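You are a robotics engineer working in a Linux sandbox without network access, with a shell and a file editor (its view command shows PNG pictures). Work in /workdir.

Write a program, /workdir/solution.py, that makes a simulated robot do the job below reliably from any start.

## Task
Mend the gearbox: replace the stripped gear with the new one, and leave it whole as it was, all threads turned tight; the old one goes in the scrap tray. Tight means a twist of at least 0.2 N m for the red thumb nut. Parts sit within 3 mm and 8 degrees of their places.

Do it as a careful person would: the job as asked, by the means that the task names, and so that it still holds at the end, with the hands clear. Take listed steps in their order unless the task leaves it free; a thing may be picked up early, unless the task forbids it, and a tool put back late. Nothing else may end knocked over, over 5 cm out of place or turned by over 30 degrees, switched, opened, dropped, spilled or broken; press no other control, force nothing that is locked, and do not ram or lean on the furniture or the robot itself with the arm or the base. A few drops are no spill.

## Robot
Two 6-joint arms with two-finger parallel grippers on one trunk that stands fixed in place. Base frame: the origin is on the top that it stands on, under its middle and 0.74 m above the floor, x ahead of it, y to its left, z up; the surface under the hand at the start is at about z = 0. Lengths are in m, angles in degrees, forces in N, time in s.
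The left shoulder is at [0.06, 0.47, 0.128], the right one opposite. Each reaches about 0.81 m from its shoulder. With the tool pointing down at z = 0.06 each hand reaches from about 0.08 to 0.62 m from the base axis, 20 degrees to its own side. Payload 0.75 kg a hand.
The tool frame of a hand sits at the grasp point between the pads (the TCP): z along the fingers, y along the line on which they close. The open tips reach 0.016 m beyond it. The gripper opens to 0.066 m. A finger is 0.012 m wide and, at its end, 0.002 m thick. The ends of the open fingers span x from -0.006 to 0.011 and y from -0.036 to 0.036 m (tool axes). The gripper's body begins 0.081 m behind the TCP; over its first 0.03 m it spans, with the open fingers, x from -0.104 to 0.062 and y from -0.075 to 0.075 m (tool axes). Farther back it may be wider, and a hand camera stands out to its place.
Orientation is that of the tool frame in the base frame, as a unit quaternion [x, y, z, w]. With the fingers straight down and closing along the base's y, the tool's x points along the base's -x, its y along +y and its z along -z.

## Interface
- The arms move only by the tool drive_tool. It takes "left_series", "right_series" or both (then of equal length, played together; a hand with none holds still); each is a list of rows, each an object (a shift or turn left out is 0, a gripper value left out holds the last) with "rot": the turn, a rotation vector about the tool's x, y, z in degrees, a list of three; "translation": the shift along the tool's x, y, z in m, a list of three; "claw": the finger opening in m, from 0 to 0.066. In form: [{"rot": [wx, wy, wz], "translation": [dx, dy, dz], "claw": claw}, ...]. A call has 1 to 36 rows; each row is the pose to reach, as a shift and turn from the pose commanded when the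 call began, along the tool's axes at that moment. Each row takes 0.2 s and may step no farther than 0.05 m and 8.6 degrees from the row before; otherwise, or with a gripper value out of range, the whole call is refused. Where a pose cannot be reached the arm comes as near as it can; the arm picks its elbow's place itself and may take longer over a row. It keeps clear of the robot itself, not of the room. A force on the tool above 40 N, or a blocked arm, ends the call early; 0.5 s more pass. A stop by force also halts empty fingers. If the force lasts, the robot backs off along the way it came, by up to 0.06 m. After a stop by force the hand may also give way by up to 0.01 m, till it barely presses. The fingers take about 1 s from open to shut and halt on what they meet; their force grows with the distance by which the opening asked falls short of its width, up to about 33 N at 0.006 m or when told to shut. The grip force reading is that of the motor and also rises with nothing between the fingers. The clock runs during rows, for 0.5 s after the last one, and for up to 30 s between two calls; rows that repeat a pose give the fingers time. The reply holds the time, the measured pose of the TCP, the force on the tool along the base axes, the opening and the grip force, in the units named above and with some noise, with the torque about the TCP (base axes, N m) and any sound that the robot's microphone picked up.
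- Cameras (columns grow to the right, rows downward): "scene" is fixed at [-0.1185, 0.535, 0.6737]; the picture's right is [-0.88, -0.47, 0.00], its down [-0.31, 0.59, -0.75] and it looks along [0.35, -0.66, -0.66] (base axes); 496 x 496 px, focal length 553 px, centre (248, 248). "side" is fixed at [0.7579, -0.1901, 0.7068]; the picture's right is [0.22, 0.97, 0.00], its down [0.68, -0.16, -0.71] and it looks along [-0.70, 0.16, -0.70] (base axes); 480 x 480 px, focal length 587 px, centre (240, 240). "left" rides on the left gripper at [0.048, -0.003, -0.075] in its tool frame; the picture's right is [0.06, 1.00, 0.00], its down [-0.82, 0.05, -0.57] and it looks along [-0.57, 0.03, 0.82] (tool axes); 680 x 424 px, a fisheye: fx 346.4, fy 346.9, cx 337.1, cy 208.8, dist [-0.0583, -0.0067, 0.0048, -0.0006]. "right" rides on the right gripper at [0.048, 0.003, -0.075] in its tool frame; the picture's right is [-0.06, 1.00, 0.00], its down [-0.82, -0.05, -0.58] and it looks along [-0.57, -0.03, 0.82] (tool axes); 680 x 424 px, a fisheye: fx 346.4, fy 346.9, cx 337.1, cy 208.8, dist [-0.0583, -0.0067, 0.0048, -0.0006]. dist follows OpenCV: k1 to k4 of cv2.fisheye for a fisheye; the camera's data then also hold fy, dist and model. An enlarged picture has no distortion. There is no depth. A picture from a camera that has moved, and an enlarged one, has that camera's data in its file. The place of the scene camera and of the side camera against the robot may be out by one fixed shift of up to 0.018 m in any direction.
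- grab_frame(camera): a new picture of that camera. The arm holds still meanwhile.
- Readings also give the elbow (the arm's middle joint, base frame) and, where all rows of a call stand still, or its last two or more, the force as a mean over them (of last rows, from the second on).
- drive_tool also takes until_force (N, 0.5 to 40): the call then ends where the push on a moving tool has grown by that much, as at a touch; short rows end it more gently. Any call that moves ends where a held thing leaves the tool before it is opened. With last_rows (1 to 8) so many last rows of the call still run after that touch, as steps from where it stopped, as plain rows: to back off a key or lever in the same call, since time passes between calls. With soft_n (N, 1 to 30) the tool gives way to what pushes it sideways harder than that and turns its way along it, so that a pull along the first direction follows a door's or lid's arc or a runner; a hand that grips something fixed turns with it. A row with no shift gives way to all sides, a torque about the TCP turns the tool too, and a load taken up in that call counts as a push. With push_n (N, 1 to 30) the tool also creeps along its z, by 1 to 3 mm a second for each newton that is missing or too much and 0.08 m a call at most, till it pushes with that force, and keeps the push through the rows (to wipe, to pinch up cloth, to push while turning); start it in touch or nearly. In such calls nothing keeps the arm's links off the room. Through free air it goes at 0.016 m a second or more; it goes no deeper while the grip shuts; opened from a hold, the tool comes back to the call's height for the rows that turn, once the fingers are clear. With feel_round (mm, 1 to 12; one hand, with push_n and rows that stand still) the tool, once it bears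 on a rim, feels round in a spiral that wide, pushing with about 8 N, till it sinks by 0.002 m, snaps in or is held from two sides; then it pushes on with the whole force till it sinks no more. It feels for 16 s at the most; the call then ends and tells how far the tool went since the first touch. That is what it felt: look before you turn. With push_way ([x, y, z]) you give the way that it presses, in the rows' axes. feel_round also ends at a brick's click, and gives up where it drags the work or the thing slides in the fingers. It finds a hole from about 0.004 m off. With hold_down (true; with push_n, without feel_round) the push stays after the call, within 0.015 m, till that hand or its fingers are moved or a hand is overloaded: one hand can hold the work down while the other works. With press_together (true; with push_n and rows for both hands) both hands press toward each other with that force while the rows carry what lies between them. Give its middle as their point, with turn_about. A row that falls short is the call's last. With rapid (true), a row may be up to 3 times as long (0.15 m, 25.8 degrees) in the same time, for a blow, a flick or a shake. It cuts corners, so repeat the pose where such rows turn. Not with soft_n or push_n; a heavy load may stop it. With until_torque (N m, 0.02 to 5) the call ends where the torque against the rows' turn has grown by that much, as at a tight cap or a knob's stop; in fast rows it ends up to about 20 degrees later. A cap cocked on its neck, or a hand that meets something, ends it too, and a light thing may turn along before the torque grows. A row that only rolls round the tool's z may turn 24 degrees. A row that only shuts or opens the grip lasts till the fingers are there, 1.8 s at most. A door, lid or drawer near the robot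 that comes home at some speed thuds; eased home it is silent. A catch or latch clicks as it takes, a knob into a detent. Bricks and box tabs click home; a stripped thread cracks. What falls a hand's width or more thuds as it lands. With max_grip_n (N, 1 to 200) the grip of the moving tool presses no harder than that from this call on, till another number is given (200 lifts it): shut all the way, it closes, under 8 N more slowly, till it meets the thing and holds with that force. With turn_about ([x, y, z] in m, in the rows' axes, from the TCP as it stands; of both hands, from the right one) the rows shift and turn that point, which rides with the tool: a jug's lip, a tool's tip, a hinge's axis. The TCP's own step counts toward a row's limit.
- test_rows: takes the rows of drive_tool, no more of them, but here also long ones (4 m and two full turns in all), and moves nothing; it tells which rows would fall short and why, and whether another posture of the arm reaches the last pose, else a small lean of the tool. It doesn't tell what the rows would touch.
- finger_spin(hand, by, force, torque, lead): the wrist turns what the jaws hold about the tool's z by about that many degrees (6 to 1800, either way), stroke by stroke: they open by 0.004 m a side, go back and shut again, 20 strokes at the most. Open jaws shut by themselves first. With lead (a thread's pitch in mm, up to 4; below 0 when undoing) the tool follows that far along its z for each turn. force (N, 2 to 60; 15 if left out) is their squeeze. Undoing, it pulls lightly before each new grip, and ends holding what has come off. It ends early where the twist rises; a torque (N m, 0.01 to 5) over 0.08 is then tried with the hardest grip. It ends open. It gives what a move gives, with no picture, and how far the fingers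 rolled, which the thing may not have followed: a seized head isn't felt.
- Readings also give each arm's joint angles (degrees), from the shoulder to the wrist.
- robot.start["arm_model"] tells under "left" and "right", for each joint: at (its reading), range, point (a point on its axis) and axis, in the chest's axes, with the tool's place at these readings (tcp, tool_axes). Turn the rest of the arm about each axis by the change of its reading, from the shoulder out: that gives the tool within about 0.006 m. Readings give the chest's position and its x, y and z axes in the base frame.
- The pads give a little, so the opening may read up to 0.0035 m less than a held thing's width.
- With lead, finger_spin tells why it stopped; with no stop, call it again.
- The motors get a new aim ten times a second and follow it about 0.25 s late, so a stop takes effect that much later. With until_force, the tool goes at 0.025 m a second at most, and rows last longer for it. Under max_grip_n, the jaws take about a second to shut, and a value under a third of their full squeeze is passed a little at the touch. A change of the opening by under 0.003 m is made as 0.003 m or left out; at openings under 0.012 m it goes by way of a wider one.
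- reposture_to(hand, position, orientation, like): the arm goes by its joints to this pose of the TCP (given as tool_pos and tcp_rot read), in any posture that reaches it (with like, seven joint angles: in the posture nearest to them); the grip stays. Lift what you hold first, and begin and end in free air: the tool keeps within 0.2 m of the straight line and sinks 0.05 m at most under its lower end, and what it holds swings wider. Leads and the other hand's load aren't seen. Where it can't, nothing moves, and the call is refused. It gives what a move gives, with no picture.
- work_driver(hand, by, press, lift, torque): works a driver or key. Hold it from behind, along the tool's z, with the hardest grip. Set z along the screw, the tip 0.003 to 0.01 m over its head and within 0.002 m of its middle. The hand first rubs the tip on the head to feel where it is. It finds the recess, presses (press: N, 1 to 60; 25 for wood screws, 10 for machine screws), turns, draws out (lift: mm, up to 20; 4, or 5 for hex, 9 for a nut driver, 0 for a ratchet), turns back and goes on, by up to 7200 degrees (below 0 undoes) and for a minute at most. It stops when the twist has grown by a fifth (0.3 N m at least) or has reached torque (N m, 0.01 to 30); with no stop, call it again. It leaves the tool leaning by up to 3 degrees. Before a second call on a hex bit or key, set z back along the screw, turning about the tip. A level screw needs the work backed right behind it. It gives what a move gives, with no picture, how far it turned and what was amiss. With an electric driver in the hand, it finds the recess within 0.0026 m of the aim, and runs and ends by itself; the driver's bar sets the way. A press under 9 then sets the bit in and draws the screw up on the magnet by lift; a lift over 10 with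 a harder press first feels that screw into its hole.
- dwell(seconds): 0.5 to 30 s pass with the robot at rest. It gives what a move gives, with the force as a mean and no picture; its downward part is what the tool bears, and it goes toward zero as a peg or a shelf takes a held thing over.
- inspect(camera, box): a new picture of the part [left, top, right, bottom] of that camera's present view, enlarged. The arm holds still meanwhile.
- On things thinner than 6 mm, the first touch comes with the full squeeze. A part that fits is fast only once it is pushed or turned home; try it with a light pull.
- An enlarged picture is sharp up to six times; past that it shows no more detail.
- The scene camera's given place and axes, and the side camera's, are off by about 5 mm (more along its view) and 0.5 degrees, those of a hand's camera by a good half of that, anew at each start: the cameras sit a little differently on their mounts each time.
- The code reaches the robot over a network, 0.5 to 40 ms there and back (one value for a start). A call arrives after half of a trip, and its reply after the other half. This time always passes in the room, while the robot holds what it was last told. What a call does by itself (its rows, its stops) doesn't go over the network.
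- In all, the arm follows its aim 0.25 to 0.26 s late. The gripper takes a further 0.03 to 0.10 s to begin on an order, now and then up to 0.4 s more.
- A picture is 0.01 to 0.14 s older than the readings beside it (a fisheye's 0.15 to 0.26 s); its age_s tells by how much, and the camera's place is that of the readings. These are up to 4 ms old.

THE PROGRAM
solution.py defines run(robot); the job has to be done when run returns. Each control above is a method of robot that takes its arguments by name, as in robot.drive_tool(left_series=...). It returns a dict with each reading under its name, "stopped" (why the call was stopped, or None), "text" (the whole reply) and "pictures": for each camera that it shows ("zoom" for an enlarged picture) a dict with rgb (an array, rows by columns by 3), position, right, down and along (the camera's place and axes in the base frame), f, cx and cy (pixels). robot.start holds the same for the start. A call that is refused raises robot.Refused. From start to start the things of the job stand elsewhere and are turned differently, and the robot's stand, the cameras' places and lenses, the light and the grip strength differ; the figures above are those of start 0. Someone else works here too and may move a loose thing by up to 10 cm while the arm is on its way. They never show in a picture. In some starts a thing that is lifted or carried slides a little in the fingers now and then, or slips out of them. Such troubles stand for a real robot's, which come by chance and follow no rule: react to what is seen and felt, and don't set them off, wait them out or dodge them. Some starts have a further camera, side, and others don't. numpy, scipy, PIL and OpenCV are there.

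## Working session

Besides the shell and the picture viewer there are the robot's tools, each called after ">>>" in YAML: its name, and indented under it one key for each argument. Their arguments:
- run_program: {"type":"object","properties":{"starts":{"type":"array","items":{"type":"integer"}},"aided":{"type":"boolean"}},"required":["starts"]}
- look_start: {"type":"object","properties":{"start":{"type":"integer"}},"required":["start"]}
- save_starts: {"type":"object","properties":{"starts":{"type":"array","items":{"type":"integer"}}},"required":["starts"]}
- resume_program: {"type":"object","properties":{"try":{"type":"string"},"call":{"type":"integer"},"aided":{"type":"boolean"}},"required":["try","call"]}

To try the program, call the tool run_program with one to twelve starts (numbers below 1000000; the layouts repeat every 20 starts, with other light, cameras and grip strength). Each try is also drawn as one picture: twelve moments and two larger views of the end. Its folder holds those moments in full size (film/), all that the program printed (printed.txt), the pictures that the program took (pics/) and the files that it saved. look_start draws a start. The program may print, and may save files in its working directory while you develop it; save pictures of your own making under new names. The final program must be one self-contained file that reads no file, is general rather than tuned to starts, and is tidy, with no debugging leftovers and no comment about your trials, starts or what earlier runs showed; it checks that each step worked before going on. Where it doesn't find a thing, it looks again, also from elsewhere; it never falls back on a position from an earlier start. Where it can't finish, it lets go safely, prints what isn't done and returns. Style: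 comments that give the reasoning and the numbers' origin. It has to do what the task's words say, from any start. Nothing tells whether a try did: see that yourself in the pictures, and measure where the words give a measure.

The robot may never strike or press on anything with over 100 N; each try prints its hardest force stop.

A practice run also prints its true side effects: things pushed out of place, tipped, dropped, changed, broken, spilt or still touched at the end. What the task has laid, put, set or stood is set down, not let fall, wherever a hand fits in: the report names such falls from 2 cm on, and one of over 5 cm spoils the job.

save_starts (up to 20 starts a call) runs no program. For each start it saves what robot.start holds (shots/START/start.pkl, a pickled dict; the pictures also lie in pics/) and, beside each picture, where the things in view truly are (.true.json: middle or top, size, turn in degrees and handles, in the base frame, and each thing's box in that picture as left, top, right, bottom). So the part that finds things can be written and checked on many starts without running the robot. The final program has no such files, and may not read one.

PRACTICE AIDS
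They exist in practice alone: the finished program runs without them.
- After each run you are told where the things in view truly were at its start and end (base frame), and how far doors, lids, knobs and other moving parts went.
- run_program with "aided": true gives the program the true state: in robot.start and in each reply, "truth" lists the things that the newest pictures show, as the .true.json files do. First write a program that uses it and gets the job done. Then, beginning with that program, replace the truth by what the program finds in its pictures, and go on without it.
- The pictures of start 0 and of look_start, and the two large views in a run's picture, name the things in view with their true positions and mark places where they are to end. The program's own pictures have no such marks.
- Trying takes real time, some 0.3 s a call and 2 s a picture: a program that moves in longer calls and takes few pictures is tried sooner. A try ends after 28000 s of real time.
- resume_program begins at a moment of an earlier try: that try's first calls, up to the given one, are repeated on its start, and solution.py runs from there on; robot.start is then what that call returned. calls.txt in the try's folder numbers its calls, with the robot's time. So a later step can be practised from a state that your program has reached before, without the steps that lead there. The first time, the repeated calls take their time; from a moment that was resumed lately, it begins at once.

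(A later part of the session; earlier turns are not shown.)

```bash
cd /workdir/dev; cat src/60_sight.py
```

```text
# ---------------------------------------------------------------- what the robot knows of the bench

def is_grey(rgb):
    return (np.ptp(rgb, axis=-1) < 0.33 * light(rgb)) & ~is_mat(rgb)


# The fixture's grey plate is about as bright as the mat, and counts half for both of these.
def is_pale(rgb, mat):
    return is_grey(rgb) * np.interp(light(rgb) / mat, (0.7, 1.3), (0, 1))


def is_black(rgb, mat):
    return is_grey(rgb) * np.interp(light(rgb) / mat, (0.7, 1.3), (1, 0))


def is_brown(rgb, mat):
    return (tint(rgb, "red") > 0.15) & (tint(rgb, "yellow") > 0.1)


def is_red(rgb, mat=None):
    return (tint(rgb, "red") > 0.4) & (tint(rgb, "yellow") < 0.15)


def is_blue(rgb, mat=None):
    return tint(rgb, "blue") > 0.25


class Part:
    """A loose thing. It is on its `seat` in the gearbox, in a `hand`, or lies at `pose` (None while it is lost)."""

    def __init__(self, name, kind, colour, seat=None):
        self.name, self.kind, self.colour, self.seat = name, kind, colour, seat
        self.seated, self.hand, self.in_hand, self.pose = seat is not None, None, None, None
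        self.near = None  # where it was last known to be
        self.upturned = False  # if so, its poses are those of its upturned model

    @property
    def model(self):
        return self.kind.upturned if self.upturned else self.kind

    def lose(self, near):
        self.near, self.seated, self.hand, self.pose, self.upturned = near, False, None, None, False


NEAR, FAR = (8, 4, 3), (24, 12, 6, 3, 3)  # search ranges in pixels, for a good and for a rough first guess


def scan(view, model, pose, reach, rise, turn, grain):
    """Poses near one, in steps of `grain` pixels, with those first whose outline the picture shows best.

    It searches `reach` sideways, `rise` along the line of sight and `turn` about the model's axis.
    """
    camera, eye = inverse(view.pose), carry(inverse(pose), view.pose[:3, 3])
    edges = model.edges(eye)
    shown = np.flatnonzero(view.shows(view.project(carry(pose, edges.points))))
    if len(shown) < 20:
        return []
    sparse = edges.only(np.random.default_rng(0).permutation(shown)[:120])
    radius, step = norm(sparse.points[:, :2]).max(), max(grain * norm(eye) / view.focal[0], 0.0007)
    tries = lattice(span(reach, step), span(reach, step), span(rise, step * norm(eye) / radius),
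                    span(min(turn, model.period / 2 - step / radius / 2), step / radius))
    poses = np.tile(np.eye(4), (len(tries), 1, 1))
    poses[:, :3, :3] = about(2, tries[:, 3])
    poses[:, :3, 3] = tries[:, :3] + tries[:, 2:3] * np.r_[eye[:2] / eye[2], 0]
    poses = pose @ poses
    scores = np.concatenate([outline_scores(view, sparse, camera @ poses[k:k + 2000], 0.6 * step) for k in range(0, len(poses), 2000)])
    return poses[np.argsort(-scores)]


def refine(view, model, guess, spread, reach, rise, turn, rough=False):
    """Fits a model to the picture near a guessed pose (base frame). Gives the pose and the fit.

    Teeth and lobes repeat, so a scan first finds the right one. The fit, with
    the prior `spread` about the guess (in the model's axes), starts from the
    scan's best few finds, or from the best of a coarse one if it may be `rough`.
    """
    grain, tries, reaches = (4.5, 1, (8, 4, 3)) if rough else (2.5, 3, (4, 3, 2))
    seen = inverse(view.pose) @ guess
    fits = [fit_edges(view, [model.edges], lambda x: [seen @ nudged(frame(), x)], np.zeros(6), np.diag(np.square(spread)),
                      reaches, gap(inverse(guess) @ start, frame())) for start in scan(view, model, guess, reach, rise, turn, grain)[:tries]]
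    fit = max(fits, key=lambda fit: fit.met, default=Fit(np.zeros(6), None))
    return guess @ nudged(frame(), fit.x), fit


def refine_tilted(view, model, rough):
    """Fits a model whose middle is near a rough pose, at any tilt that a fall may leave it in."""
    centre, sink = rough[:3, 3], flat(0, 0, -(model.foot + model.thickness) / 2)
    if model is BRIDGE:
        # It may lean on the tray or the case by an end or a side.
        turns = [rough[:3, :3] @ rotation(tilt) for tilt in DEG * lattice(span(24, 8), span(25, 25), [0])]
        reach, rise, turn = 0.01, 0.025, 5 * DEG
    else:
        # Every axis from which the eye still sees the wheel's face well.
        facing = swing_onto(UP, unit(view.pose[:3, 3] - centre))
        turns = [facing @ rotation(tilt) for tilt in DEG * lattice(span(60, 12), span(60, 12), [0]) if norm(tilt) < 64 * DEG]
        reach, rise, turn = 0.007, 0.012, np.pi
    spread, merit = np.r_[[0.01] * 3, [8 * DEG] * 2, 30 * DEG], lambda find: find[1].met * find[1].share
    finds = [refine(view, model, frame(tilt, centre) @ sink, spread, reach, rise, turn, True) for tilt in turns]
    return max((refine(view, model, pose, spread, 0.002, 0.004, turn) for pose, _ in sorted(finds, key=merit)[-6:]), key=merit)


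def shows_bore(view, model, pose):
    """Whether the picture has the crisp round edge of the bore that only a wheel's top shows."""
    edges = Edges([Edges(model.bore).moved(inverse(view.pose) @ pose)])
    found, _, valid, _ = seek_edges(view, edges, 3)
    return (valid & (norm(found - view.pixels(edges.points)) < 1.5)).mean() > 0.82


def labels(view, pose):
    """For the bridge's +y end and its other one: 1 where the picture shows the white label, -1 where it shows blue, else 0."""
    at = view.project([carry(pose, BRIDGE.label * (1, end, 1)) for end in (1, -1)])
    return view.shows(at).all(1) * np.sign(0.6 - is_blue(view.colours(at)).mean(1))


def label_ahead(view, pose):
    """The bridge's pose, turned end for end if the picture shows that its label is at the other end."""
    ahead, behind = labels(view, pose)
    return pose @ flat(0, 0, 0, np.pi * (behind > ahead))


class Ground:
    """The bench from above: where pictures showed bare mat, and how high all else may stand."""

    CELL = 0.0025

    def __init__(self):
        self.corner = np.array([-0.1, -0.6])
        self.shape = (320, 480)
        self.points = np.c_[self.corner + self.CELL * lattice(*map(np.arange, self.shape)), np.zeros(np.prod(self.shape))]
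        self.forget()

    def forget(self):
        self.ever_bare, self.now_bare = np.zeros((2, *self.shape), bool)
        self.heights = np.zeros(self.shape)

    def cells(self, points):
        return tuple(np.moveaxis(np.clip((points[..., :2] - self.corner) / self.CELL + 0.5, 0, np.add(self.shape, -1)).astype(int), -1, 0))

    def sample(self, view, height=0.0):
        """The picture's colours on a level plane, and which cells it shows no flatter than 25 degrees."""
        sight = self.points + height * UP - view.pose[:3, 3]
        at = view.pixels(sight @ view.pose[:3, :3])
        shown = view.shows(at) & (-sight[:, 2] > 0.42 * norm(sight))
        return view.colours(at).reshape(*self.shape, 3), shown.reshape(self.shape)

    def take_in(self, view):
        colours, shown = self.sample(view)
        bare = is_mat(colours) & shown
        self.ever_bare |= bare
        self.now_bare[shown] = bare[shown]

    def covered(self, bodies, margin):
        inside = [plan_distances(solids, carry(inverse(pose), self.points)).min(0) < margin for pose, solids in bodies]
        return np.any(inside, 0).reshape(self.shape)

    def looks_bare(self, view, pose, model):
        """Whether the picture shows only mat where the model is to stand, as far as it shows that place."""
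        colours, shown = self.sample(view)
        return (self.covered([(pose, model.plan)], 0.004) & shown & ~is_mat(colours)).sum() < 25  # cells; a nut covers 100

    def raise_unknown(self, known):
        """Gives a height to whatever is neither mat nor known.

        It may be a bin, or the leaflet, which leans away from the robot at 60
        degrees and is 0.27 m high. Behind the mat's far edge stands a wall.
        """
        unknown = ndimage.binary_opening(~(self.ever_bare | self.covered(known, 0.010)), np.ones((7, 7)))
        unknown |= ndimage.binary_closing(unknown, np.ones((12, 1)))  # a greenish stripe across it is no gap
        unknown[:self.cells(np.array([0.07, 0]))[0]] = False  # behind the shoulders there is only the robot
        height = np.zeros(self.shape[1])
        for k, row in enumerate(unknown):
            self.heights[k] = height = row * np.clip(height + 1.8 * self.CELL, 0.07, 0.28)
        self.heights[np.flatnonzero(self.ever_bare.sum(1) > 40).max():] = 0.28
        self.heights = ndimage.maximum_filter(self.heights, 5)

    def likeness(self, view, model, colour, height):
        """Scores places and turns, 0 to 1, by how the model's plan has the colour and its surroundings do not."""
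        colours, shown = self.sample(view, height)
        mat = shown & is_mat(colours)
        field = (shown * (colour(colours, np.median(light(colours[mat])) if mat.any() else 100) - 0.5)).astype(np.float32)
        radius = norm(skin(model.plan)[:, :2]).max()
        offsets = span(radius + 0.03, self.CELL)
        around = lattice(offsets, offsets, [0])
        best, turns = np.zeros(self.shape), np.zeros(self.shape)
        for yaw in [0] if isinstance(model, Wheel) else np.arange(0, np.pi, 0.006 / radius):
            distance = plan_distances(model.plan, carry(flat(0, 0, 0, -yaw), around)).min(0)
            inside, ring = distance < -0.002, np.abs(distance - 0.005 - 0.4 * model.thickness) < 0.004
            kernel = (inside / inside.sum() - ring / ring.sum()).reshape(len(offsets), -1)
            score = cv2.filter2D(field, -1, kernel, borderType=cv2.BORDER_CONSTANT)
            turns, best = np.where(score > best, yaw, turns), np.maximum(score, best)
        best = 0.9 * best + 0.1 * ndimage.gaussian_filter(best, 2)  # so that a flat top peaks in its middle
        peaks = np.flatnonzero((best > 0.3) & (best == ndimage.maximum_filter(best, 15)))
        return sorted(((best.flat[k], flat(*self.points[k, :2], 0, turns.flat[k])) for k in peaks), key=lambda find: -find[0])


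# What one picture shows of a lost part: how surely (0 to 1), its pose, its middle, and the line of sight to that.
Find = namedtuple("Find", "score pose middle sight")
HEIGHTS = 0, 0.01, 0.03, 0.05, 0.072  # where a fallen part may lie: from the mat and the plate up to the shafts' ends


class Sight:
    """Calibration and the places of things, as the hand cameras show them."""

    def __init__(self, robot):
        self.belief = Belief()
        self.ground = Ground()
        self.arms = [Arm(robot, side, self.belief) for side in ("left", "right")]
        self.belief.add("fixture", [0.03, 0.03, 0.1])
        self.found = False
        self.belief.add("case", [0.0008, 0.0008, 0.4 * DEG])
        seats = [flat(0, y, z) for y, z in zip(SHAFT_Y, SHOULDER_Z)]
        self.old = Part("stripped gear", GEAR, is_brown, seats[0])
        self.new = Part("new gear", GEAR, is_pale, seats[0])
        self.new.seated = False
        self.middle = Part("middle gear", GEAR, is_black, seats[1])
        self.output = Part("output gear", GEAR, is_pale, seats[2])
        self.bridge = Part("bridge", BRIDGE, is_blue, flat(0, 0, POST_TOP))
        self.nuts = [Part(name + " nut", NUT, is_red, flat(0, y, BRIDGE_TOP)) for name, y in zip(("first", "second"), STUD_Y)]
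        self.tray = Part("scrap tray", TRAY, is_red)
        self.parts = [self.old, self.new, self.middle, self.output, self.bridge, *self.nuts, self.tray]

    def fixture(self, x=None):
        a, b, yaw = self.belief.of("fixture", x)
        return flat(a, b, 0, yaw)

    def gearbox(self, x=None):
        a, b, yaw = self.belief.of("case", x)
        return self.fixture(x) @ flat(a, b, 0, yaw)

    def pose_of(self, part):
        if part.hand:
            return part.hand.tool @ part.in_hand
        return self.gearbox() @ part.seat if part.seated else part.pose

    def others(self, part):
        """The other parts whose places are known."""
        return [p for p in self.parts if p is not part and self.pose_of(p) is not None]

    def gearbox_solids(self, without=None):
        """The case and what is seated in it, in the gearbox's frame."""
        shifts = [(p.model.solids, p.seat[:3, 3]) for p in self.parts if p.seated and p is not without]
        return CASE_SOLIDS + [np.add(solid, (x, y, 0, 0, 0, z, z)) for solids, (x, y, z) in shifts for solid in solids]

    def bodies(self, without=None):
        """Everything of known shape that stands on the bench, as (pose, solids)."""
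        loose = [(p.pose, p.model.solids) for p in self.parts if not (p.seated or p.hand or p.pose is None or p is without)]
        own = [(np.eye(4), MAST)] + [(flat(*arm.chain.shoulder[:2]), FOOT) for arm in self.arms]
        return own + [(self.gearbox(), FIXTURE + self.gearbox_solids(without))] * self.found + loose

    def place_camera(self, view):
        view.pose = view.arm.tool_at(view.q) @ view.arm.lens()

    def sight_fingers(self, view):
        """Finds how the camera sits on the hand from the fingers' outline."""
        edges = finger_edges(view.width)
        bare, view.free = view.free, np.ones_like(view.free)
        fit = fit_edges(view, [lambda eye: edges], lambda x: [inverse(view.arm.lens(x))], self.belief.x, self.belief.cov, (20, 8, 4, 3))
        view.free = bare
        view.fits.append(fit)  # DEV
        return self.accept(view, fit, 0.75)

    def accept(self, view, fit, share):
        if fit.share < share or fit.met < 40:
            return False
        self.belief.x, self.belief.cov = fit.x, fit.cov
        self.place_camera(view)
        return True

    def fit_gearbox(self, view, mean, guess, reaches):
        """Fits the fixture and the case; this calibrates the arm as well."""
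        solids, arm = self.gearbox_solids(), view.arm

        def unhidden(outline):
            def model(eye):
                edges = outline(eye)
                return edges.only(~hidden_by(solids, eye, edges.points))
            return model

        def place(x):
            camera = inverse(arm.tool_at(view.q, x) @ arm.lens(x))
            return camera @ self.fixture(x), camera @ self.gearbox(x)

        fit = fit_edges(view, [unhidden(fixture_edges), unhidden(case_edges)], place, mean, self.belief.cov, reaches, guess)
        view.fits.append(fit)  # DEV
        return fit

    def sight_gearbox(self, view):
        """Says whether the gearbox was seen about where it is thought to be."""
        return any(self.accept(view, self.fit_gearbox(view, self.belief.x, None, reaches), 0.65) for reaches in (NEAR, FAR))

    def discover_gearbox(self, views):
        """Finds the shut gearbox anywhere in these pictures, by its blue bridge with a red nut on each end.

        The case looks alike from both ends and only its fixture does not, so
        both ways round are fitted and the best fit of all decides.
        """
        fits = []
        for view in views:
            for _, pose in self.ground.likeness(view, BRIDGE, lambda rgb, mat: is_blue(rgb) | is_red(rgb), BRIDGE_TOP)[:2]:
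                pose, fit = refine(view, BRIDGE, raised(pose, POST_TOP), np.r_[[0.01] * 3, 0.01, 0.01, 0.1], 0.006, 0, 3 * DEG)
                for flip in (0, np.pi) if fit.share > 0.3 else ():
                    guess = self.belief.x.copy()
                    self.belief.of("fixture", guess)[:] = *pose[:2, 3], wrapped(yaw_of(pose) + flip)
                    fits.append((view, self.fit_gearbox(view, self.belief.x if self.found else guess, guess, FAR)))
        say("   discover", [(round(f.share, 2), f.met) for _, f in fits])  # DEV
        seen = bool(fits) and self.accept(*max(fits, key=lambda find: find[1].met * find[1].share), 0.75)
        self.found |= seen
        return seen

    def sight_part(self, view, part, reach=0.006, rise=0.0):
        """Fits a part where it is thought to be. Gives its pose, or None if it is not seen there."""
        pose, fit = refine(view, part.model, self.pose_of(part), np.r_[0.005, 0.005, 0.002 + rise, [0.5 * DEG] * 2, 30 * DEG],
                           reach, rise, np.pi if isinstance(part.model, Wheel) else 4 * DEG)
        view.fits.append(fit)  # DEV
        say("   part", part.name, round(fit.share, 2), mm(gap(pose, self.pose_of(part))[:3]), "z", mm(pose[2, 3]))  # DEV
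        if fit.share < 0.55 or fit.met < 30:
            return None
        if part.seated and view.gearbox_seen and part is not self.bridge:
            # A picture gives a wheel's distance to 2.5 mm but its pin's place to 0.7 mm, so it slides along the line of sight to the pin.
            ray = carry(pose, part.model.thickness * UP) - view.pose[:3, 3]
            ray /= norm(ray)
            pose[:3, 3] += ray * (gap(self.pose_of(part), pose)[:2] @ ray[:2]) / (ray[:2] @ ray[:2] + (0.7 / 2.5) ** 2)
            say("      on pin", mm(gap(pose, self.pose_of(part))[:3]))  # DEV
        return label_ahead(view, pose) if part is self.bridge and not (part.seated or part.upturned) else pose

    def suspects(self, view, part, heights=(0,)):
        """Finds, best first, of the part's colour and size.

        It may lie on the mat, or higher up on the fixture or the tray, but not
        behind something known or where another part has the same colour.
        """
        kind, eye, finds = part.kind, view.pose[:3, 3], []
        ring = (norm(skin(kind.plan)[:, :2]).max() + 0.012) * radial(np.arange(24) * 15 * DEG)
        props = [(self.gearbox(), FIXTURE)] + [(self.tray.pose, TRAY.plan)] * (self.tray.pose is not None)
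        alike = [(self.pose_of(p), p.model.plan) for p in self.others(part) if p.colour is part.colour]

        def behind(bodies, point):
            return any(hidden_by(solids, carry(inverse(at), eye), carry(inverse(at), [point]))[0] for at, solids in bodies)

        for height in heights:
            for score, pose in self.ground.likeness(view, kind, part.colour, height + kind.thickness / 2):
                middle = carry(pose, (height + kind.thickness / 2) * UP)
                if height == 0:
                    borne = self.ground.ever_bare[self.ground.cells(middle + ring)].mean() > 0.4
                else:
                    borne = any(plan_distances(plan, carry(inverse(at), [middle])).min() < 0.025 for at, plan in props)
                if borne and not behind(self.bodies(part), middle) and not behind(alike, view.ground(view.project(middle), 0)):
                    finds.append(Find(score, raised(pose, height), middle, unit(middle - eye)))
        return sorted(finds, key=lambda find: -find.score)

    def same_suspect(self, view, part, lead):
        """The find in this picture that lies on an earlier one's line of sight, which settles its height. None if there is none."""
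        merit = lambda find: find.score - 20 * norm(np.cross(find.middle - lead.middle, lead.sight))
        return max((find for find in self.suspects(view, part, HEIGHTS) if merit(find) > 0), key=merit, default=None)

    def sight_fallen(self, view, part, lead):
        """Fits a part near a find, at any tilt and either way up. Gives a find with its pose as an upright part's, or None."""
        kind, rough = part.kind, frame(lead.pose[:3, :3], lead.middle)
        pose, fit = refine_tilted(view, kind, rough)
        if kind is BRIDGE:
            marks = labels(view, pose)
            if max(marks) == 0:
                return None  # the end that would tell is hidden
            pose = label_ahead(view, pose) if max(marks) > 0 else turned_over(kind, pose)
        elif not shows_bore(view, kind, pose):
            pose, fit = refine_tilted(view, kind.upturned, rough)
            pose = turned_over(kind, pose)
        view.fits.append(fit)  # DEV
        middle = carry(pose, kind.height / 2 * UP)
        say("   fallen", round(lead.score, 2), round(fit.share, 2), fit.met, mm(middle), "tilt", round(tilt_of(pose) / DEG))  # DEV
        taken = any(norm(carry(self.pose_of(p), kind.height / 2 * UP) - middle) < 0.008 for p in self.others(part))
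        sunk = middle[2] < kind.height / 2 - 0.005
        return None if fit.share < 0.55 or taken or sunk else Find(fit.share, pose, middle, unit(middle - view.pose[:3, 3]))

    def sight_offered(self, view, kind, pose):
        """Fits a part that the other hand holds out. With both wrists bent sideways, the hands may disagree by 15 mm."""
        found, fit = refine(view, kind, pose, np.r_[[0.005] * 3, [4 * DEG] * 2, 30 * DEG], 0.015, 0.015,
                            6 * DEG if kind is BRIDGE else np.pi)
        view.fits.append(fit)  # DEV
        say("   offered", round(fit.share, 2), fit.met, mm(gap(found, pose)[:3]), "tilt", round(np.arccos(min(1, found[:3, 2] @ pose[:3, 2])) / DEG, 1))  # DEV
        if fit.share < 0.55 or fit.met < 30:
            return None
        # A wheel's turn is kept as it was, since the fit may have gone on by a tooth.
        return found if kind is BRIDGE else frame(swing_onto(pose[:3, 2], found[:3, 2]) @ pose[:3, :3], found[:3, 3])

    def sight_load(self, view, part):
        """Fits the held part in the fingers, where it may have slid or tipped about the closing line. Says whether it was seen."""
        tool, pivot = view.arm.tool, frame(at=carry(part.in_hand, part.model.grip_height * UP))
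        finds = []
        for tip, reach in [(0, 0.003), (0, 0.008)] + [(tip * way, 0.005) for tip in (7, 14, 21, 28) for way in (1, -1)]:
            guess = tool @ pivot @ frame(about(1, tip * DEG)) @ inverse(pivot) @ part.in_hand
            finds.append(refine(view, part.model, guess, np.r_[[0.002] * 3, [3 * DEG] * 2, 30 * DEG], reach, reach,
                                2 * DEG if part.model is BRIDGE else np.pi))
            if finds[-1][1].share > 0.85:
                break
        pose, fit = max(finds, key=lambda find: find[1].share * (find[1].met >= 25))
        view.fits.append(fit)  # DEV
        seen = fit.share > 0.6 and fit.met >= 25
        say("   load", part.name, round(fit.share, 2), mm(gap(inverse(tool) @ pose, part.in_hand)[:3]), "tilt", round(np.arccos(min(1, (inverse(tool) @ pose)[:3, 2] @ part.in_hand[:3, 2])) / DEG, 1), "w", mm(view.width), len(finds))  # DEV
        if seen:
            part.in_hand = inverse(tool) @ pose
        return seen
```

```bash
cd /workdir/dev; cat src/70_plan.py; cat src/50_arm.py
```

```text
# ---------------------------------------------------------------- planning

HEADROOM = STUD_TOP + 0.018  # the hand and its load cross the bench no lower than this
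# Margins, from ample to the least that will do: the room round the fingers (the hand's
# body gets three times that), and the leeway by which a joint may pass its planned limit.
MARGINS = (0.004, 0.0), (0.0015, 0.0), (0.0015, 1.0 * DEG), (0.001, 1.7 * DEG)
SPARE_OPENING = 0.012
STAND_OFF, SIDEWAYS = 0.07, 160 * DEG  # for a hand-over: how far apart the hands begin, and how far a forearm may roll
TURNS = np.array([flat(0, 0, 0, yaw) for yaw in np.radians(np.arange(-180, 180, 7.5))])
# The bridge's holes let it rock by 4 degrees on the studs, which spares the arm some reach.
CANTS = np.radians([0, -1.5, 1.5, -3, 3])


def grip_pose(model, yaw=0.0, lean=0.0, slide=0.0):
    """The tool's pose in a part's frame. `slide` moves the grip along the bridge.

    The fingers' lowest corner stays at the model's tip height, and the pads'
    middle line meets the part's axis. A nut sits on the tool's own axis
    instead, so that rolling the wrist turns it.
    """
    turn = hand_turn(yaw, lean)
    beyond = (model.grip_height - model.tip_height - TIP_HALF_WIDTH * abs(np.sin(lean))) / np.cos(lean)
    return frame(turn, (0, slide, model.grip_height) + turn @ ((0, 0, beyond) - TIP * (model is not NUT, 1, 1)))


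def grips(model):
    """Ways to hold a part, the most upright first.

    Close to the robot the waist's limit calls for a lean. One that tips the
    camera down is better than one that tips it up.
    """
    if model is BRIDGE:
        ways = lattice((-90, 90), span(50, 5), span(0.06, 0.02))
    else:
        ways = lattice([0], span(60, 2.5), [0])
    costs = np.abs(ways) @ (0, 0.1, 40) + 0.7 * (ways[:, 1] < 0)
    return (grip_pose(model, *ways[k] * (DEG, DEG, 1)) for k in np.argsort(costs, kind="stable"))


def backed(tools, distance):
    """Tool poses drawn back upward in the plane of the pads, so that these slide along what is between them."""
    way, tools = UP - tools[..., 2:3, 1] * tools[..., :3, 1], tools.copy()
    tools[..., :3, 3] += distance * way / norm(way)[..., None]
    return tools


def hand_points(*openings):
    """Points on the hand in the tool's frame, with the fingers at each opening, and how many slacks of room each needs."""
    fingers = np.vstack([on_finger(FINGER_SKIN, side, opening) for side in (-1, 1) for opening in openings])
    return np.vstack([fingers, BODY_POINTS]), np.r_[np.ones(len(fingers)), np.full(len(BODY_POINTS), 3)]


class Planner(Sight):
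    """Chooses arms, grips, places and ways that are within reach and touch nothing."""

    def __init__(self, robot):
        super().__init__(robot)
        self.bad_spots = []  # places on the mat that turned out to be taken
        self.bad_poses = []  # poses that a hand failed to get to in the present step

    def load(self, arm):
        return next((part for part in self.parts if part.hand is arm), None)

    def is_clear(self, points, room, bodies):
        """Whether points keep their room from everything. Solids count from the bench up, so the way straight up is clear too."""
        floor = self.ground.heights[self.ground.cells(points)] + np.maximum(room - 0.005, -0.001)  # the fingers may brush the mat
        if (points[:, 2] < floor).any():
            return False
        for pose, solids in bodies:
            tops = np.array(solids)[:, 6:] + pose[2, 3]
            low = points[:, 2] < tops.max() + room
            near = plan_distances(solids, carry(inverse(pose), points[low])) < room[low]
            if (near & (points[low, 2] < tops + np.maximum(room[low] - 0.003, 0.0003))).any():
                return False
        return True

    def has_failed(self, tools):
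        """Which poses are much like one that a hand failed to get to."""
        alike = [(norm(tools[..., :2, 3] - bad[:2, 3]) < 0.015) & (norm(tools[..., :3, 0] - bad[:3, 0]) < 20 * DEG) for bad in self.bad_poses]
        return np.any(alike, 0)

    def best_site(self, arm, part, grip, sites, costs, slack, leeway):
        """The cheapest of the part's possible poses that this arm, holding it so, can come down on. Gives (cost, site)."""
        tools = sites @ grip
        q = arm.joints_for(tools)
        usable = np.flatnonzero(arm.chain.allows(q, leeway) & ~self.has_failed(tools))
        above = backed(tools[usable], 0.035)
        above[:, 2, 3] += np.maximum(HEADROOM - 0.035 - sites[usable, 2, 3], 0)
        usable = usable[arm.chain.allows(arm.joints_for(above), leeway)]
        # Little roll keeps moves short, and a well bent arm holds its line best.
        costs = (costs + 0.15 * np.abs(q[:, 5]) + 1.5 * np.maximum(90 * DEG - q[:, 2], 0))[usable]
        points, shares = hand_points(part.model.across, part.model.across + SPARE_OPENING)
        bodies = self.bodies(part) if len(usable) else []
        for k in np.argsort(costs)[:100]:
            if self.is_clear(carry(tools[usable[k]], points), slack * shares, bodies):
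                return costs[k], sites[usable[k]]
        return None

    def sites_at(self, part, pose):
        """A part's poses at one place, with their costs: the bridge may rock, and a wheel may lie any way round.

        A tilted part has fallen against something. The pads may square such a
        bridge up, and on such a wheel they best close along a level line.
        """
        if part.model is BRIDGE:
            cants = CANTS * (1 if tilt_of(pose) < DEG else 5)
            return np.array([pose @ frame(rotation([0, cant, 0])) for cant in cants]), 40 * np.abs(cants)
        slopes = np.abs((pose @ TURNS)[:, 2, 1])
        return pose @ TURNS[slopes < 0.5], 6 * slopes[slopes < 0.5]

    def seat_sites(self, part):
        return self.sites_at(part, self.gearbox() @ part.seat)

    def tray_sites(self, part):
        """The tray's floor, its middle first; the wheel stays 6 mm from the walls."""
        spots = lattice(span(0.026, 0.013), span(0.016, 0.016), [TRAY.floor])
        sites = np.concatenate([flat(*carry(self.tray.pose, spot)[:2], TRAY.floor) @ TURNS for spot in spots])
        return sites, np.repeat(100 * norm(spots[:, :2]), len(TURNS))

    def parking_sites(self, part):
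        """Bare mat near the part's seat, with room for the fingers all round."""
        bare = ndimage.binary_closing(self.ground.ever_bare, np.ones((3, 3))) & ~self.ground.covered(self.bodies(part), 0.008)
        rooms = [ndimage.distance_transform_edt(mask) * Ground.CELL for mask in (bare, bare & self.ground.now_bare)]
        spots = lattice(np.arange(0.06, 0.5, 0.02), span(0.42, 0.02), [0])
        turns = TURNS[::2] if part.model is BRIDGE else TURNS[::4]
        sites = np.repeat(turns[None], len(spots), 0)
        sites[..., :3, 3] = spots[:, None]
        sites = sites.reshape(-1, 4, 4)
        _, _, dx, dy, radius, _, _ = part.model.plan[0]
        spine = self.ground.cells(sites[:, None, :3, 3] + sites[:, None, :3, 1] * span(dy, 0.022)[:, None])
        room, fresh = (r[spine].min(1) - radius - dx for r in rooms)
        away = lambda point: norm(sites[:, :2, 3] - point[:2])
        costs = 10 * away((self.gearbox() @ part.seat)[:3, 3]) + 100 * np.maximum(0.03 - room, 0) + 2 * (fresh < 0.008)
        costs += sum(5 * (away(spot) < 0.06) for spot in self.bad_spots)
        # An arm has few grips where it is folded up, and near the line of the shoulders, where the waist ends.
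        costs += sum(30 * np.maximum(0.24 - away(arm.chain.shoulder), 0) for arm in self.arms)
        costs += 25 * np.maximum(0.2 - sites[:, 0, 3], 0)
        open_air = ndimage.distance_transform_edt(self.ground.heights == 0) * Ground.CELL
        costs += 10 * np.maximum(0.15 - open_air[self.ground.cells(sites[:, :3, 3])], 0)  # the hand's body reaches that far out
        if part.model is BRIDGE:
            costs += 0.3 * np.abs(np.arctan2(sites[:, 1, 0], sites[:, 0, 0]))
        return sites[room > 0.012], costs[room > 0.012]

    def choose_grip(self, part, goals):
        """An arm and its pose on the part, such that it can also put the part on one of the goals."""
        starts = self.sites_at(part, levelled(self.pose_of(part)))
        # A part that has fallen against something may have to be taken higher up.
        for lift, margin in [(0, margin) for margin in MARGINS[:-1]] + [(0.004, MARGINS[2])]:
            for grip in (raised(grip, lift) for grip in grips(part.model)):
                plans = []
                for arm in self.arms:
                    take = self.best_site(arm, part, grip, *starts, *margin)
                    put = take and self.best_site(arm, part, grip, *goals, *margin)
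                    if put:
                        plans.append((take[0] + put[0], arm, take[1] @ grip))
                if plans:
                    return min(plans, key=lambda plan: plan[0])[1:]
        return None

    def choose_site(self, part, goals):
        """Where the part goes, as it now lies in the fingers. That differs a little from the plan, hence one more margin."""
        for margin in MARGINS:
            found = self.best_site(part.hand, part, inverse(part.in_hand), *goals, *margin)
            if found:
                return found[1]
        return None

    def choose_meeting(self, part, taker):
        """Where the holding hand offers an upturned part, its axis level, and the other hand's grip on it as an upright one."""
        giver, kind = part.hand, part.kind
        held = inverse(turned_over(kind, part.in_hand))  # the giver's tool in the upright part's frame
        if kind is BRIDGE:
            slides = held[1, 3] + np.array([-0.035, 0.035])  # a finger's width and as much again to spare
            ways = lattice((-np.pi / 2, np.pi / 2), [0], slides[np.abs(slides) < 0.065])
        else:
            ways = lattice(np.arctan2(held[1, 1], held[0, 1]) + (0, np.pi), [0], [0])  # across the giver's closing line
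        places = lattice(np.arange(0.22, 0.37, 0.035), span(0.08, 0.04), [0.24], np.radians(np.arange(0, 360, 15)))
        poses = np.array([frame(about(0, giver.sign * np.pi / 2) @ about(2, roll), at) for *at, roll in places])
        points, shares = hand_points(0.066)
        plans = []
        for grip in (grip_pose(kind, *way) for way in ways):
            tools = poses @ held, poses @ grip, poses @ grip @ frame(at=-STAND_OFF * UP)
            q = [arm.joints_for(tool) for arm, tool in zip((giver, taker, taker), tools)]
            usable = np.all([arm.chain.allows(angles, -3 * DEG, SIDEWAYS) for arm, angles in zip((giver, taker, taker), q)], 0)
            usable &= ~self.has_failed(tools[0]) & ~self.has_failed(tools[2])
            # Little roll keeps the moves short, and a well bent wrist is far from where its two rolls fall into line.
            costs = sum(np.abs(angles) @ (0, 0, 0, 0.5, -1, 0.3) for angles in q[:2])
            plans += [(costs[k], grip, [tool[k] for tool in tools]) for k in np.flatnonzero(usable)]
        for _, grip, tools in sorted(plans, key=lambda plan: plan[0]):
            clear = all(self.is_clear(carry(tool, points), 0.008 * shares, self.bodies()) for tool in tools)
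            if clear and self.way_to(giver, tools[0], None):
                return tools[0], grip
        return None

    def choose_strokes(self, nut):
        """An arm and its poses through the longest stroke, up to half a turn counterclockwise, in which it can follow the nut."""
        # The fingers' ends stay 6.5 mm over the bridge, for open fingers that sank beside it would push the case.
        pose = flat(*self.pose_of(nut)[:2, 3], BRIDGE_TOP + 0.0065 - NUT.tip_height)
        points, shares = hand_points(NUT.across, NUT.across + SPARE_OPENING)
        bodies, best = self.bodies(nut), None
        for lean, arm in ((lean, arm) for lean in np.radians(span(40, 2.5)) for arm in self.arms):
            tools = pose @ TURNS @ grip_pose(NUT, 0, lean)
            q = arm.joints_for(tools)
            good = arm.chain.allows(q)
            for k in np.flatnonzero(good):
                good[k] = self.is_clear(carry(tools[k], points), 0.003 * shares, bodies)
            for first in np.flatnonzero(good):
                run = (first + np.arange(25)) % len(TURNS)
                whole = good[run] & np.r_[True, np.abs(np.diff(q[run, 5])) < np.pi]  # the roll cannot pass its own end
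                run = run[np.cumprod(whole) > 0]
                cost = 24 / len(run) + 4 * abs(lean) + (lean != 0) + 0.5 * (lean < 0) \
                    + 0.15 * abs(q[run, 5].mean()) + 1.5 * max(90 * DEG - q[first, 2], 0)
                if len(run) > 4 and (best is None or cost < best[0]):
                    best = cost, arm, tools[run]
        if best is None:
            raise Trouble(f"no arm can turn the {nut.name}")
        return best[1:]

    def vantage(self, arm, point, distance, yaw, lean=5 * DEG):
        """A pose near that yaw and lean whose camera has the point in the free upper part of its picture."""
        sight = arm.lens()[:3, :3] @ (0, -np.sin(20 * DEG), np.cos(20 * DEG))
        ways = lattice(np.radians(np.arange(-180, 180, 15)), np.radians(span(40, 5)))
        points, shares = hand_points(0.066)
        for way in sorted(ways, key=lambda way: abs(wrapped(way[0] - yaw)) + 2 * abs(way[1] - lean)):
            turn = hand_turn(*way)
            tool = frame(turn, point - turn @ (distance * sight + arm.lens()[:3, 3]))
            reached = arm.chain.allows(arm.joints_for(tool)) and not self.has_failed(tool)
            if reached and self.is_clear(carry(tool, points), 0.008 * shares, self.bodies()):
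                return tool
        return None

    def way_to(self, arm, goal, opening, headroom=HEADROOM):
        """Joint angles for going straight up, across and straight down, or None.

        Where something is in the way, the hand goes over or before it.
        """
        points, shares = hand_points(arm.width, opening or arm.width)
        load = self.load(arm)
        if load:
            points = np.vstack([points, carry(load.in_hand, skin(load.model.solids))])
            shares = np.pad(shares, (0, len(points) - len(shares)), constant_values=2)
        lowest = lambda tool: carry(tool, points)[:, 2].min()

        def upright(tool):
            rise = max(headroom - lowest(tool), 0)
            return [raised(tool, height) for height in np.linspace(0, rise, 2 + int(rise / 0.02))]

        up, down = upright(arm.tool), upright(goal)[::-1]
        ends = arm.joints_for([up[-1], down[0]])
        share = np.linspace(0, 1, 2 + int(np.abs((ends[1] - ends[0]) / np.radians([4, 4, 5, 7, 7, 7])).max()))
        line = np.interp(share, (0, 1), (lowest(up[-1]), lowest(down[0])))
        level = [raised(tool, height - lowest(tool)) for tool, height in zip(map(arm.tool_at, np.linspace(*ends, len(share))), line)]
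        nearest, bodies = min(up[-1][0, 3], down[0][0, 3]), self.bodies()
        for slack, hump, pull, steep in lattice((0.004, 0.001), (0, 0.05, 0.1, 0.15, 0.2), (0, 1), (4, 100)):
            corners = [nudged(tool, weight * np.r_[pull * min(nearest - tool[0, 3], 0), 0, hump, 0, 0, 0])
                       for tool, weight in zip(level, np.minimum(steep * np.minimum(share, 1 - share), 1))]
            across = [nudged(a, gap(b, a) * t) for a, b in zip(corners, corners[1:])
                      for t in np.linspace(0, 1, 1 + int(norm(gap(b, a)[:3]) / 0.045), endpoint=False)] + corners[-1:]
            if all(arm.chain.allows(arm.joints_for(tool), 1.5 * DEG, SIDEWAYS) and self.is_clear(carry(tool, points), slack * shares, bodies)
                   for tool in across[1:-1]):
                return [arm.joints_for(stretch) for stretch in (up, across, down)]
        return None


# ---------------------------------------------------------------- the arms

LOG = []  # DEV
def about(axis, angles):
    """Rotation matrices about the y (1) or z (2) axis, for any shape of angles."""
    a, b = (axis + 1) % 3, (axis + 2) % 3
    turn = np.zeros(np.shape(angles) + (3, 3))
    turn[..., axis, axis] = 1
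    turn[..., a, a] = turn[..., b, b] = np.cos(angles)
    turn[..., b, a] = np.sin(angles)
    turn[..., a, b] = -turn[..., b, a]
    return turn


def hand_turn(yaw, lean=0.0):
    """Tool orientation. At yaw 0 the fingers close along y and the camera is on the -x side.

    A lean turns the tool about the closing line, so the pads stay upright;
    above zero it moves the wrist away from the camera's side.
    """
    return about(2, yaw) @ about(1, np.pi + np.asarray(lean))


class Chain:
    """Kinematics of one arm (waist, shoulder, elbow, roll, pitch, roll), sized from the robot's own model."""

    JOINTS = [0, 1, 3, 4, 5, 6]  # the third of the seven readings is a dummy
    # The robot's guard against itself halts the waist at 77 degrees and the elbow
    # from 154, and near zero pitch the two rolls fall into line. Plans keep clear of all three.
    WAIST_LIMIT, ELBOW_LIMIT, LEAST_PITCH = 75 * DEG, 148 * DEG, 15 * DEG

    def __init__(self, start, side):
        model = start["arm_model"][side]
        points = np.array(model["point"])[self.JOINTS]
        self.shoulder = points[1] + start["chest position"]
        self.sense = np.sign(model["axis"][0][2])
        upper = points[2] - points[1]
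        self.upper, self.fore, self.hand = norm(upper), norm(points[4] - points[2]), norm(model["tcp"] - points[4])
        ahead = np.cross(model["axis"][1], UP)
        self.crook = np.arctan2(upper @ ahead, upper[2]) - model["at"][1] * DEG
        self.low, self.high = (np.radians(model["range"])[self.JOINTS] + (4 * DEG, -4 * DEG)).T
        self.high[0], self.high[2], self.low[4] = self.WAIST_LIMIT, self.ELBOW_LIMIT, self.LEAST_PITCH

    def links(self, q):
        """The elbow's and the wrist's places and the tool's orientation."""
        waist = about(2, self.sense * q[0])
        forearm = waist @ about(1, q[1] + q[2])
        elbow = self.shoulder + self.upper * waist @ (np.sin(q[1] + self.crook), 0, np.cos(q[1] + self.crook))
        turn = forearm @ about(2, self.sense * q[3]) @ about(1, q[4]) @ about(2, self.sense * q[5])
        return elbow, elbow + self.fore * forearm[:, 2], turn

    def pose(self, q):
        _, wrist, turn = self.links(q)
        return frame(turn, wrist + self.hand * turn[:, 2])

    def joints(self, poses):
        """Joint angles, elbow up, for one pose or a stack. Out of reach, the arm comes out straight."""
        x, y, z = np.moveaxis(poses[..., :3, 3] - self.hand * poses[..., :3, 2] - self.shoulder, -1, 0)
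        a, b, waist = self.upper, self.fore, np.arctan2(y, x)
        bend = np.arccos(np.clip((x * x + y * y + z * z - a * a - b * b) / (2 * a * b), -1, 1))
        rise = np.arctan2(np.hypot(x, y), z) - np.arctan2(b * np.sin(bend), a + b * np.cos(bend))
        w = np.swapaxes(about(2, waist) @ about(1, rise + bend), -1, -2) @ poses[..., :3, :3]
        rolls = np.arctan2(w[..., 1, 2], w[..., 0, 2]), np.arctan2(w[..., 2, 1], -w[..., 2, 0])
        return np.stack([self.sense * waist, rise - self.crook, bend + self.crook,
                         self.sense * rolls[0], np.arccos(np.clip(w[..., 2, 2], -1, 1)), self.sense * rolls[1]], -1)

    def allows(self, q, leeway=0.0, roll=80 * DEG):
        """Whether the arm works well at these angles. Only a hand that points sideways needs more `roll` of the forearm."""
        bent = q[..., 2] - self.crook > 25 * DEG - 10 * leeway  # a nearly straight arm cannot correct its reach
        return np.all((q >= self.low - leeway) & (q <= self.high + leeway), -1) & bent & (np.abs(q[..., 3]) < roll)


class Arm:
    """Moves one arm by its joints, allowing for their friction and for what the pictures calibrate.

    The true joint angles are the read ones plus offsets that stay the same
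    through a job. What these do not explain is a small "local" error of the
    tool's pose, which is forgotten as the hand moves on.
    """

    LOCAL = np.r_[[0.0006] * 3, [0.15 * DEG] * 3]

    def __init__(self, robot, side, belief):
        self.robot, self.side, self.belief = robot, side, belief
        self.chain = Chain(robot.start, side)
        belief.add((side, "joints"), np.radians([0.6, 0.6, 0.7, 2.5, 2.5, 2.5]))
        belief.add((side, "mount"), [0.003] * 3 + [0.005] * 3)
        belief.add((side, "local"), self.LOCAL)
        self.sign = s = 1 if side == "left" else -1
        self.mount = frame(squared_up([[s * 0.060, -0.8165, -0.5743], [0.9982, s * 0.049, s * 0.0347], [0, -0.5753, 0.818]]),
                           (0.0477, -s * 0.003, -0.075))
        self.q = self.goal = None
        self.note(robot.start)
        self.aim, self.aim_known = self.q + self.sag(self.q), False
        # How far an aim must lead before its joint slides, backward and forward; every free move refines it.
        self.slip = np.outer((-1, 1), np.radians([0.15, 0.9, 0.5, 0.15, 0.25, 0.25]))

    def note(self, reply):
        """Takes in a reply. Joint angles (read to 0.1 degree) and tool pose (0.1 mm) refine each other."""
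        q = np.radians(reply[self.side + "_joint angles"])[Chain.JOINTS]
        read = frame(Rotation.from_quat(reply[self.side + "_tcp_rot"]).as_matrix(), reply[self.side + "_tool_pos"])
        miss, slope = jacobian(lambda v: np.repeat([1e4, 500], 3) * gap(read, self.chain.pose(v)), q)
        q -= np.linalg.solve(slope.T @ slope + np.eye(6) / (0.1 * DEG) ** 2, slope.T @ miss)
        if self.q is not None:
            keep = np.exp(-norm(q - self.q) / (40 * DEG))
            self.belief.loosen((self.side, "local"), self.LOCAL * np.sqrt(1 - keep ** 2), keep)
        self.q, self.width = q, reply[self.side + "_width"]
        self.stopped = "was stopped by force" if reply.get("stopped") else "could not reach" if "out of reach" in reply.get("text", "") else None
        self.force, self.torque = np.array(reply[self.side + "_force"]), np.array(reply[self.side + "_torque"])

    def tool_at(self, q, x=None):
        return nudged(self.chain.pose(q + self.belief.of((self.side, "joints"), x)), self.belief.of((self.side, "local"), x))

    @property
    def tool(self):
        return self.tool_at(self.q)

    def lens(self, x=None):
        """The camera's pose in the tool's frame."""
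        return nudged(self.mount, self.belief.of((self.side, "mount"), x))

    def joints_for(self, goals):
        local = self.belief.of((self.side, "local"))
        goals = np.array(goals, float)
        goals[..., :3, :3] = rotation(-local[3:]) @ goals[..., :3, :3]
        goals[..., :3, 3] -= local[:3]
        return self.chain.joints(goals) - self.belief.of((self.side, "joints"))

    def play(self, aims, claw=None):
        """Sends joint aims as rows, cut finer where a step is more than a row may take.

        With a `claw`, the arm first eases off, so that the hand does not
        spring or creep, and the fingers move before the aims follow.
        """
        path = [self.aim]
        for aim in ([] if claw is None else [self.eased()] * 2) + list(aims):
            step = gap(self.chain.pose(aim), self.chain.pose(path[-1]))
            most = 23 * DEG if np.array_equal(aim[:5], path[-1][:5]) else 8 * DEG
            path += list(np.linspace(path[-1], aim, 1 + int(max(1, np.ceil(norm(step[:3]) / 0.045), np.ceil(norm(step[3:]) / most))))[1:])
        for first in range(1, len(path), 36):
            origin, rows, turn = inverse(self.chain.pose(self.aim)), [], np.zeros(3)
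            for aim in path[first:first + 36]:
                step = origin @ self.chain.pose(aim)
                short = rotvec(step)
                turn = min(short, short * (1 - 2 * np.pi / max(norm(short), 1e-9)), key=lambda v: norm(v - turn))
                rows.append({"translation": step[:3, 3].round(6).tolist(), "rot": np.degrees(turn).round(4).tolist()})
            if claw is not None and first == 1:
                next(row for before, row in zip(rows, rows[1:]) if row == before)["claw"] = float(claw)
            self.note(self.robot.drive_tool(**{self.side + "_series": rows}))
            self.aim = aim.copy()
            LOG.append((self.side, np.array(path[first - 1:first + 36]), self.q, self.force, self.torque, self.width, self.stopped))  # DEV
            if self.stopped:
                self.aim, self.aim_known = self.q, False  # the robot now aims about where the tool stands
                return

    def restate_aim(self):
        """Rows count from the robot's last aim, which it never tells. In free air, this sets it outright."""
        pose = self.chain.pose(self.q + self.sag(self.q))
        try:
            self.note(self.robot.reposture_to(hand=self.side, position=pose[:3, 3].tolist(), like=np.degrees(np.insert(self.q, 2, 0)).tolist(),
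                                              orientation=Rotation.from_matrix(pose[:3, :3]).as_quat().tolist()))
            self.aim, self.aim_known = self.chain.joints(pose), True
        except self.robot.Refused:
            pass  # the guess is near enough to go on with, and the next crossing tries again

    def sag(self, q):
        """Aim minus angle that holds the arm's weight, from the shoulder's and the elbow's lag at many reaches."""
        upper, fore = np.sin(q[1] + self.chain.crook), np.sin(q[1] + q[2])
        return np.radians([0, -0.85 * upper - 0.95 * fore, -0.3 * fore, 0, 0, 0])

    def eased(self):
        """The aim in the middle of the joints' friction, at which the tool pushes on nothing."""
        return self.q + self.sag(self.q) + self.slip.mean(0)

    def give(self):
        """How far to aim past a touch for a light push: half a degree at the shoulder or elbow, some 3 to 6 N."""
        rates = (self.joints_for(raised(self.tool, 0.001)) - self.q)[1:3] / 0.001
        return np.clip(0.5 * DEG / np.abs(rates).max(), 0.0015, 0.004)

    def follow(self, path, touching=False, rest=2, claw=None):
        """Leads the joints along a path, each aim running ahead of its joint by the slip.

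        With a `claw` the fingers move first. At the end `rest` rows hold still,
        and unless the tool is `touching` something, the lag left refines the slip.
        """
        self.goal, stands, way, aims = self.tool_at(path[-1]), self.q, np.full(6, -1), []
        lead = (self.aim if claw is None else self.eased()) - self.q - self.sag(self.q)
        lead = np.clip(lead, *(self.slip + 0.15 * np.outer((1, -1), self.slip[1] - self.slip[0])))
        for q in path:
            moves = np.abs(q - stands) > np.radians([0.04, 0.06, 0.06, 0.12, 0.12, 0.2])
            way, stands = np.where(moves, q > stands, way), np.where(moves, q, stands)
            lead = np.where(moves, self.slip[way, range(6)], lead)
            if not aims and len(path) > 1:
                aims.append(self.q + self.sag(self.q) + lead)  # take up the slack first, so that all joints start together
            aims.append(stands + self.sag(stands) + lead)
        self.play(aims + aims[-1:] * rest, claw)
        if not touching and not self.stopped:
            lag = self.aim - self.q - self.sag(self.q)
            for j in np.flatnonzero(way >= 0):
                self.slip[way[j], j] += 0.5 * (lag[j] - self.slip[way[j], j])
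            lack = np.maximum(self.slip[0] - self.slip[1] + 0.1 * DEG, 0)
            self.slip += np.outer((-0.5, 0.5), lack)

    def line(self, goal, step=0.02, **options):
        """Moves the tool straight to a pose, `step` metres to a row."""
        start = self.tool
        way = gap(goal, start)
        n = int(max(1, np.ceil(norm(way[:3]) / step), np.ceil(norm(way[3:]) / (6 * DEG))))
        self.follow(self.joints_for([nudged(start, way * (k + 1) / n) for k in range(n)]), **options)

    def settle(self, goal, across=0.0008, tries=6):
        """Works the tool onto a pose in free air. Says whether it is there, to `across` sideways."""
        for n in range(tries + 1):
            miss = gap(goal @ frame(at=TIP), self.tool @ frame(at=TIP))
            there = norm(miss[:2]) < across and abs(miss[2]) < 2 * across and norm(miss[3:]) < 0.4 * DEG + 5 * across
            if there or n == tries or self.stopped:
                return there
            self.follow([self.joints_for(goal)])

    def grip(self, opening):
        self.play([], opening)

    def picture(self):
        """A new picture, with the fingers masked. The pause lets the picture's age pass with the arm at rest."""
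        self.note(self.robot.dwell(seconds=0.5))
        view = View(self.robot.grab_frame(camera=self.side)["pictures"][self.side])
        view.arm, view.q, view.width = self, self.q, self.width
        view.pose = self.tool @ self.lens()
        hide_fingers(view, self.tool, self.width)
        return view
```

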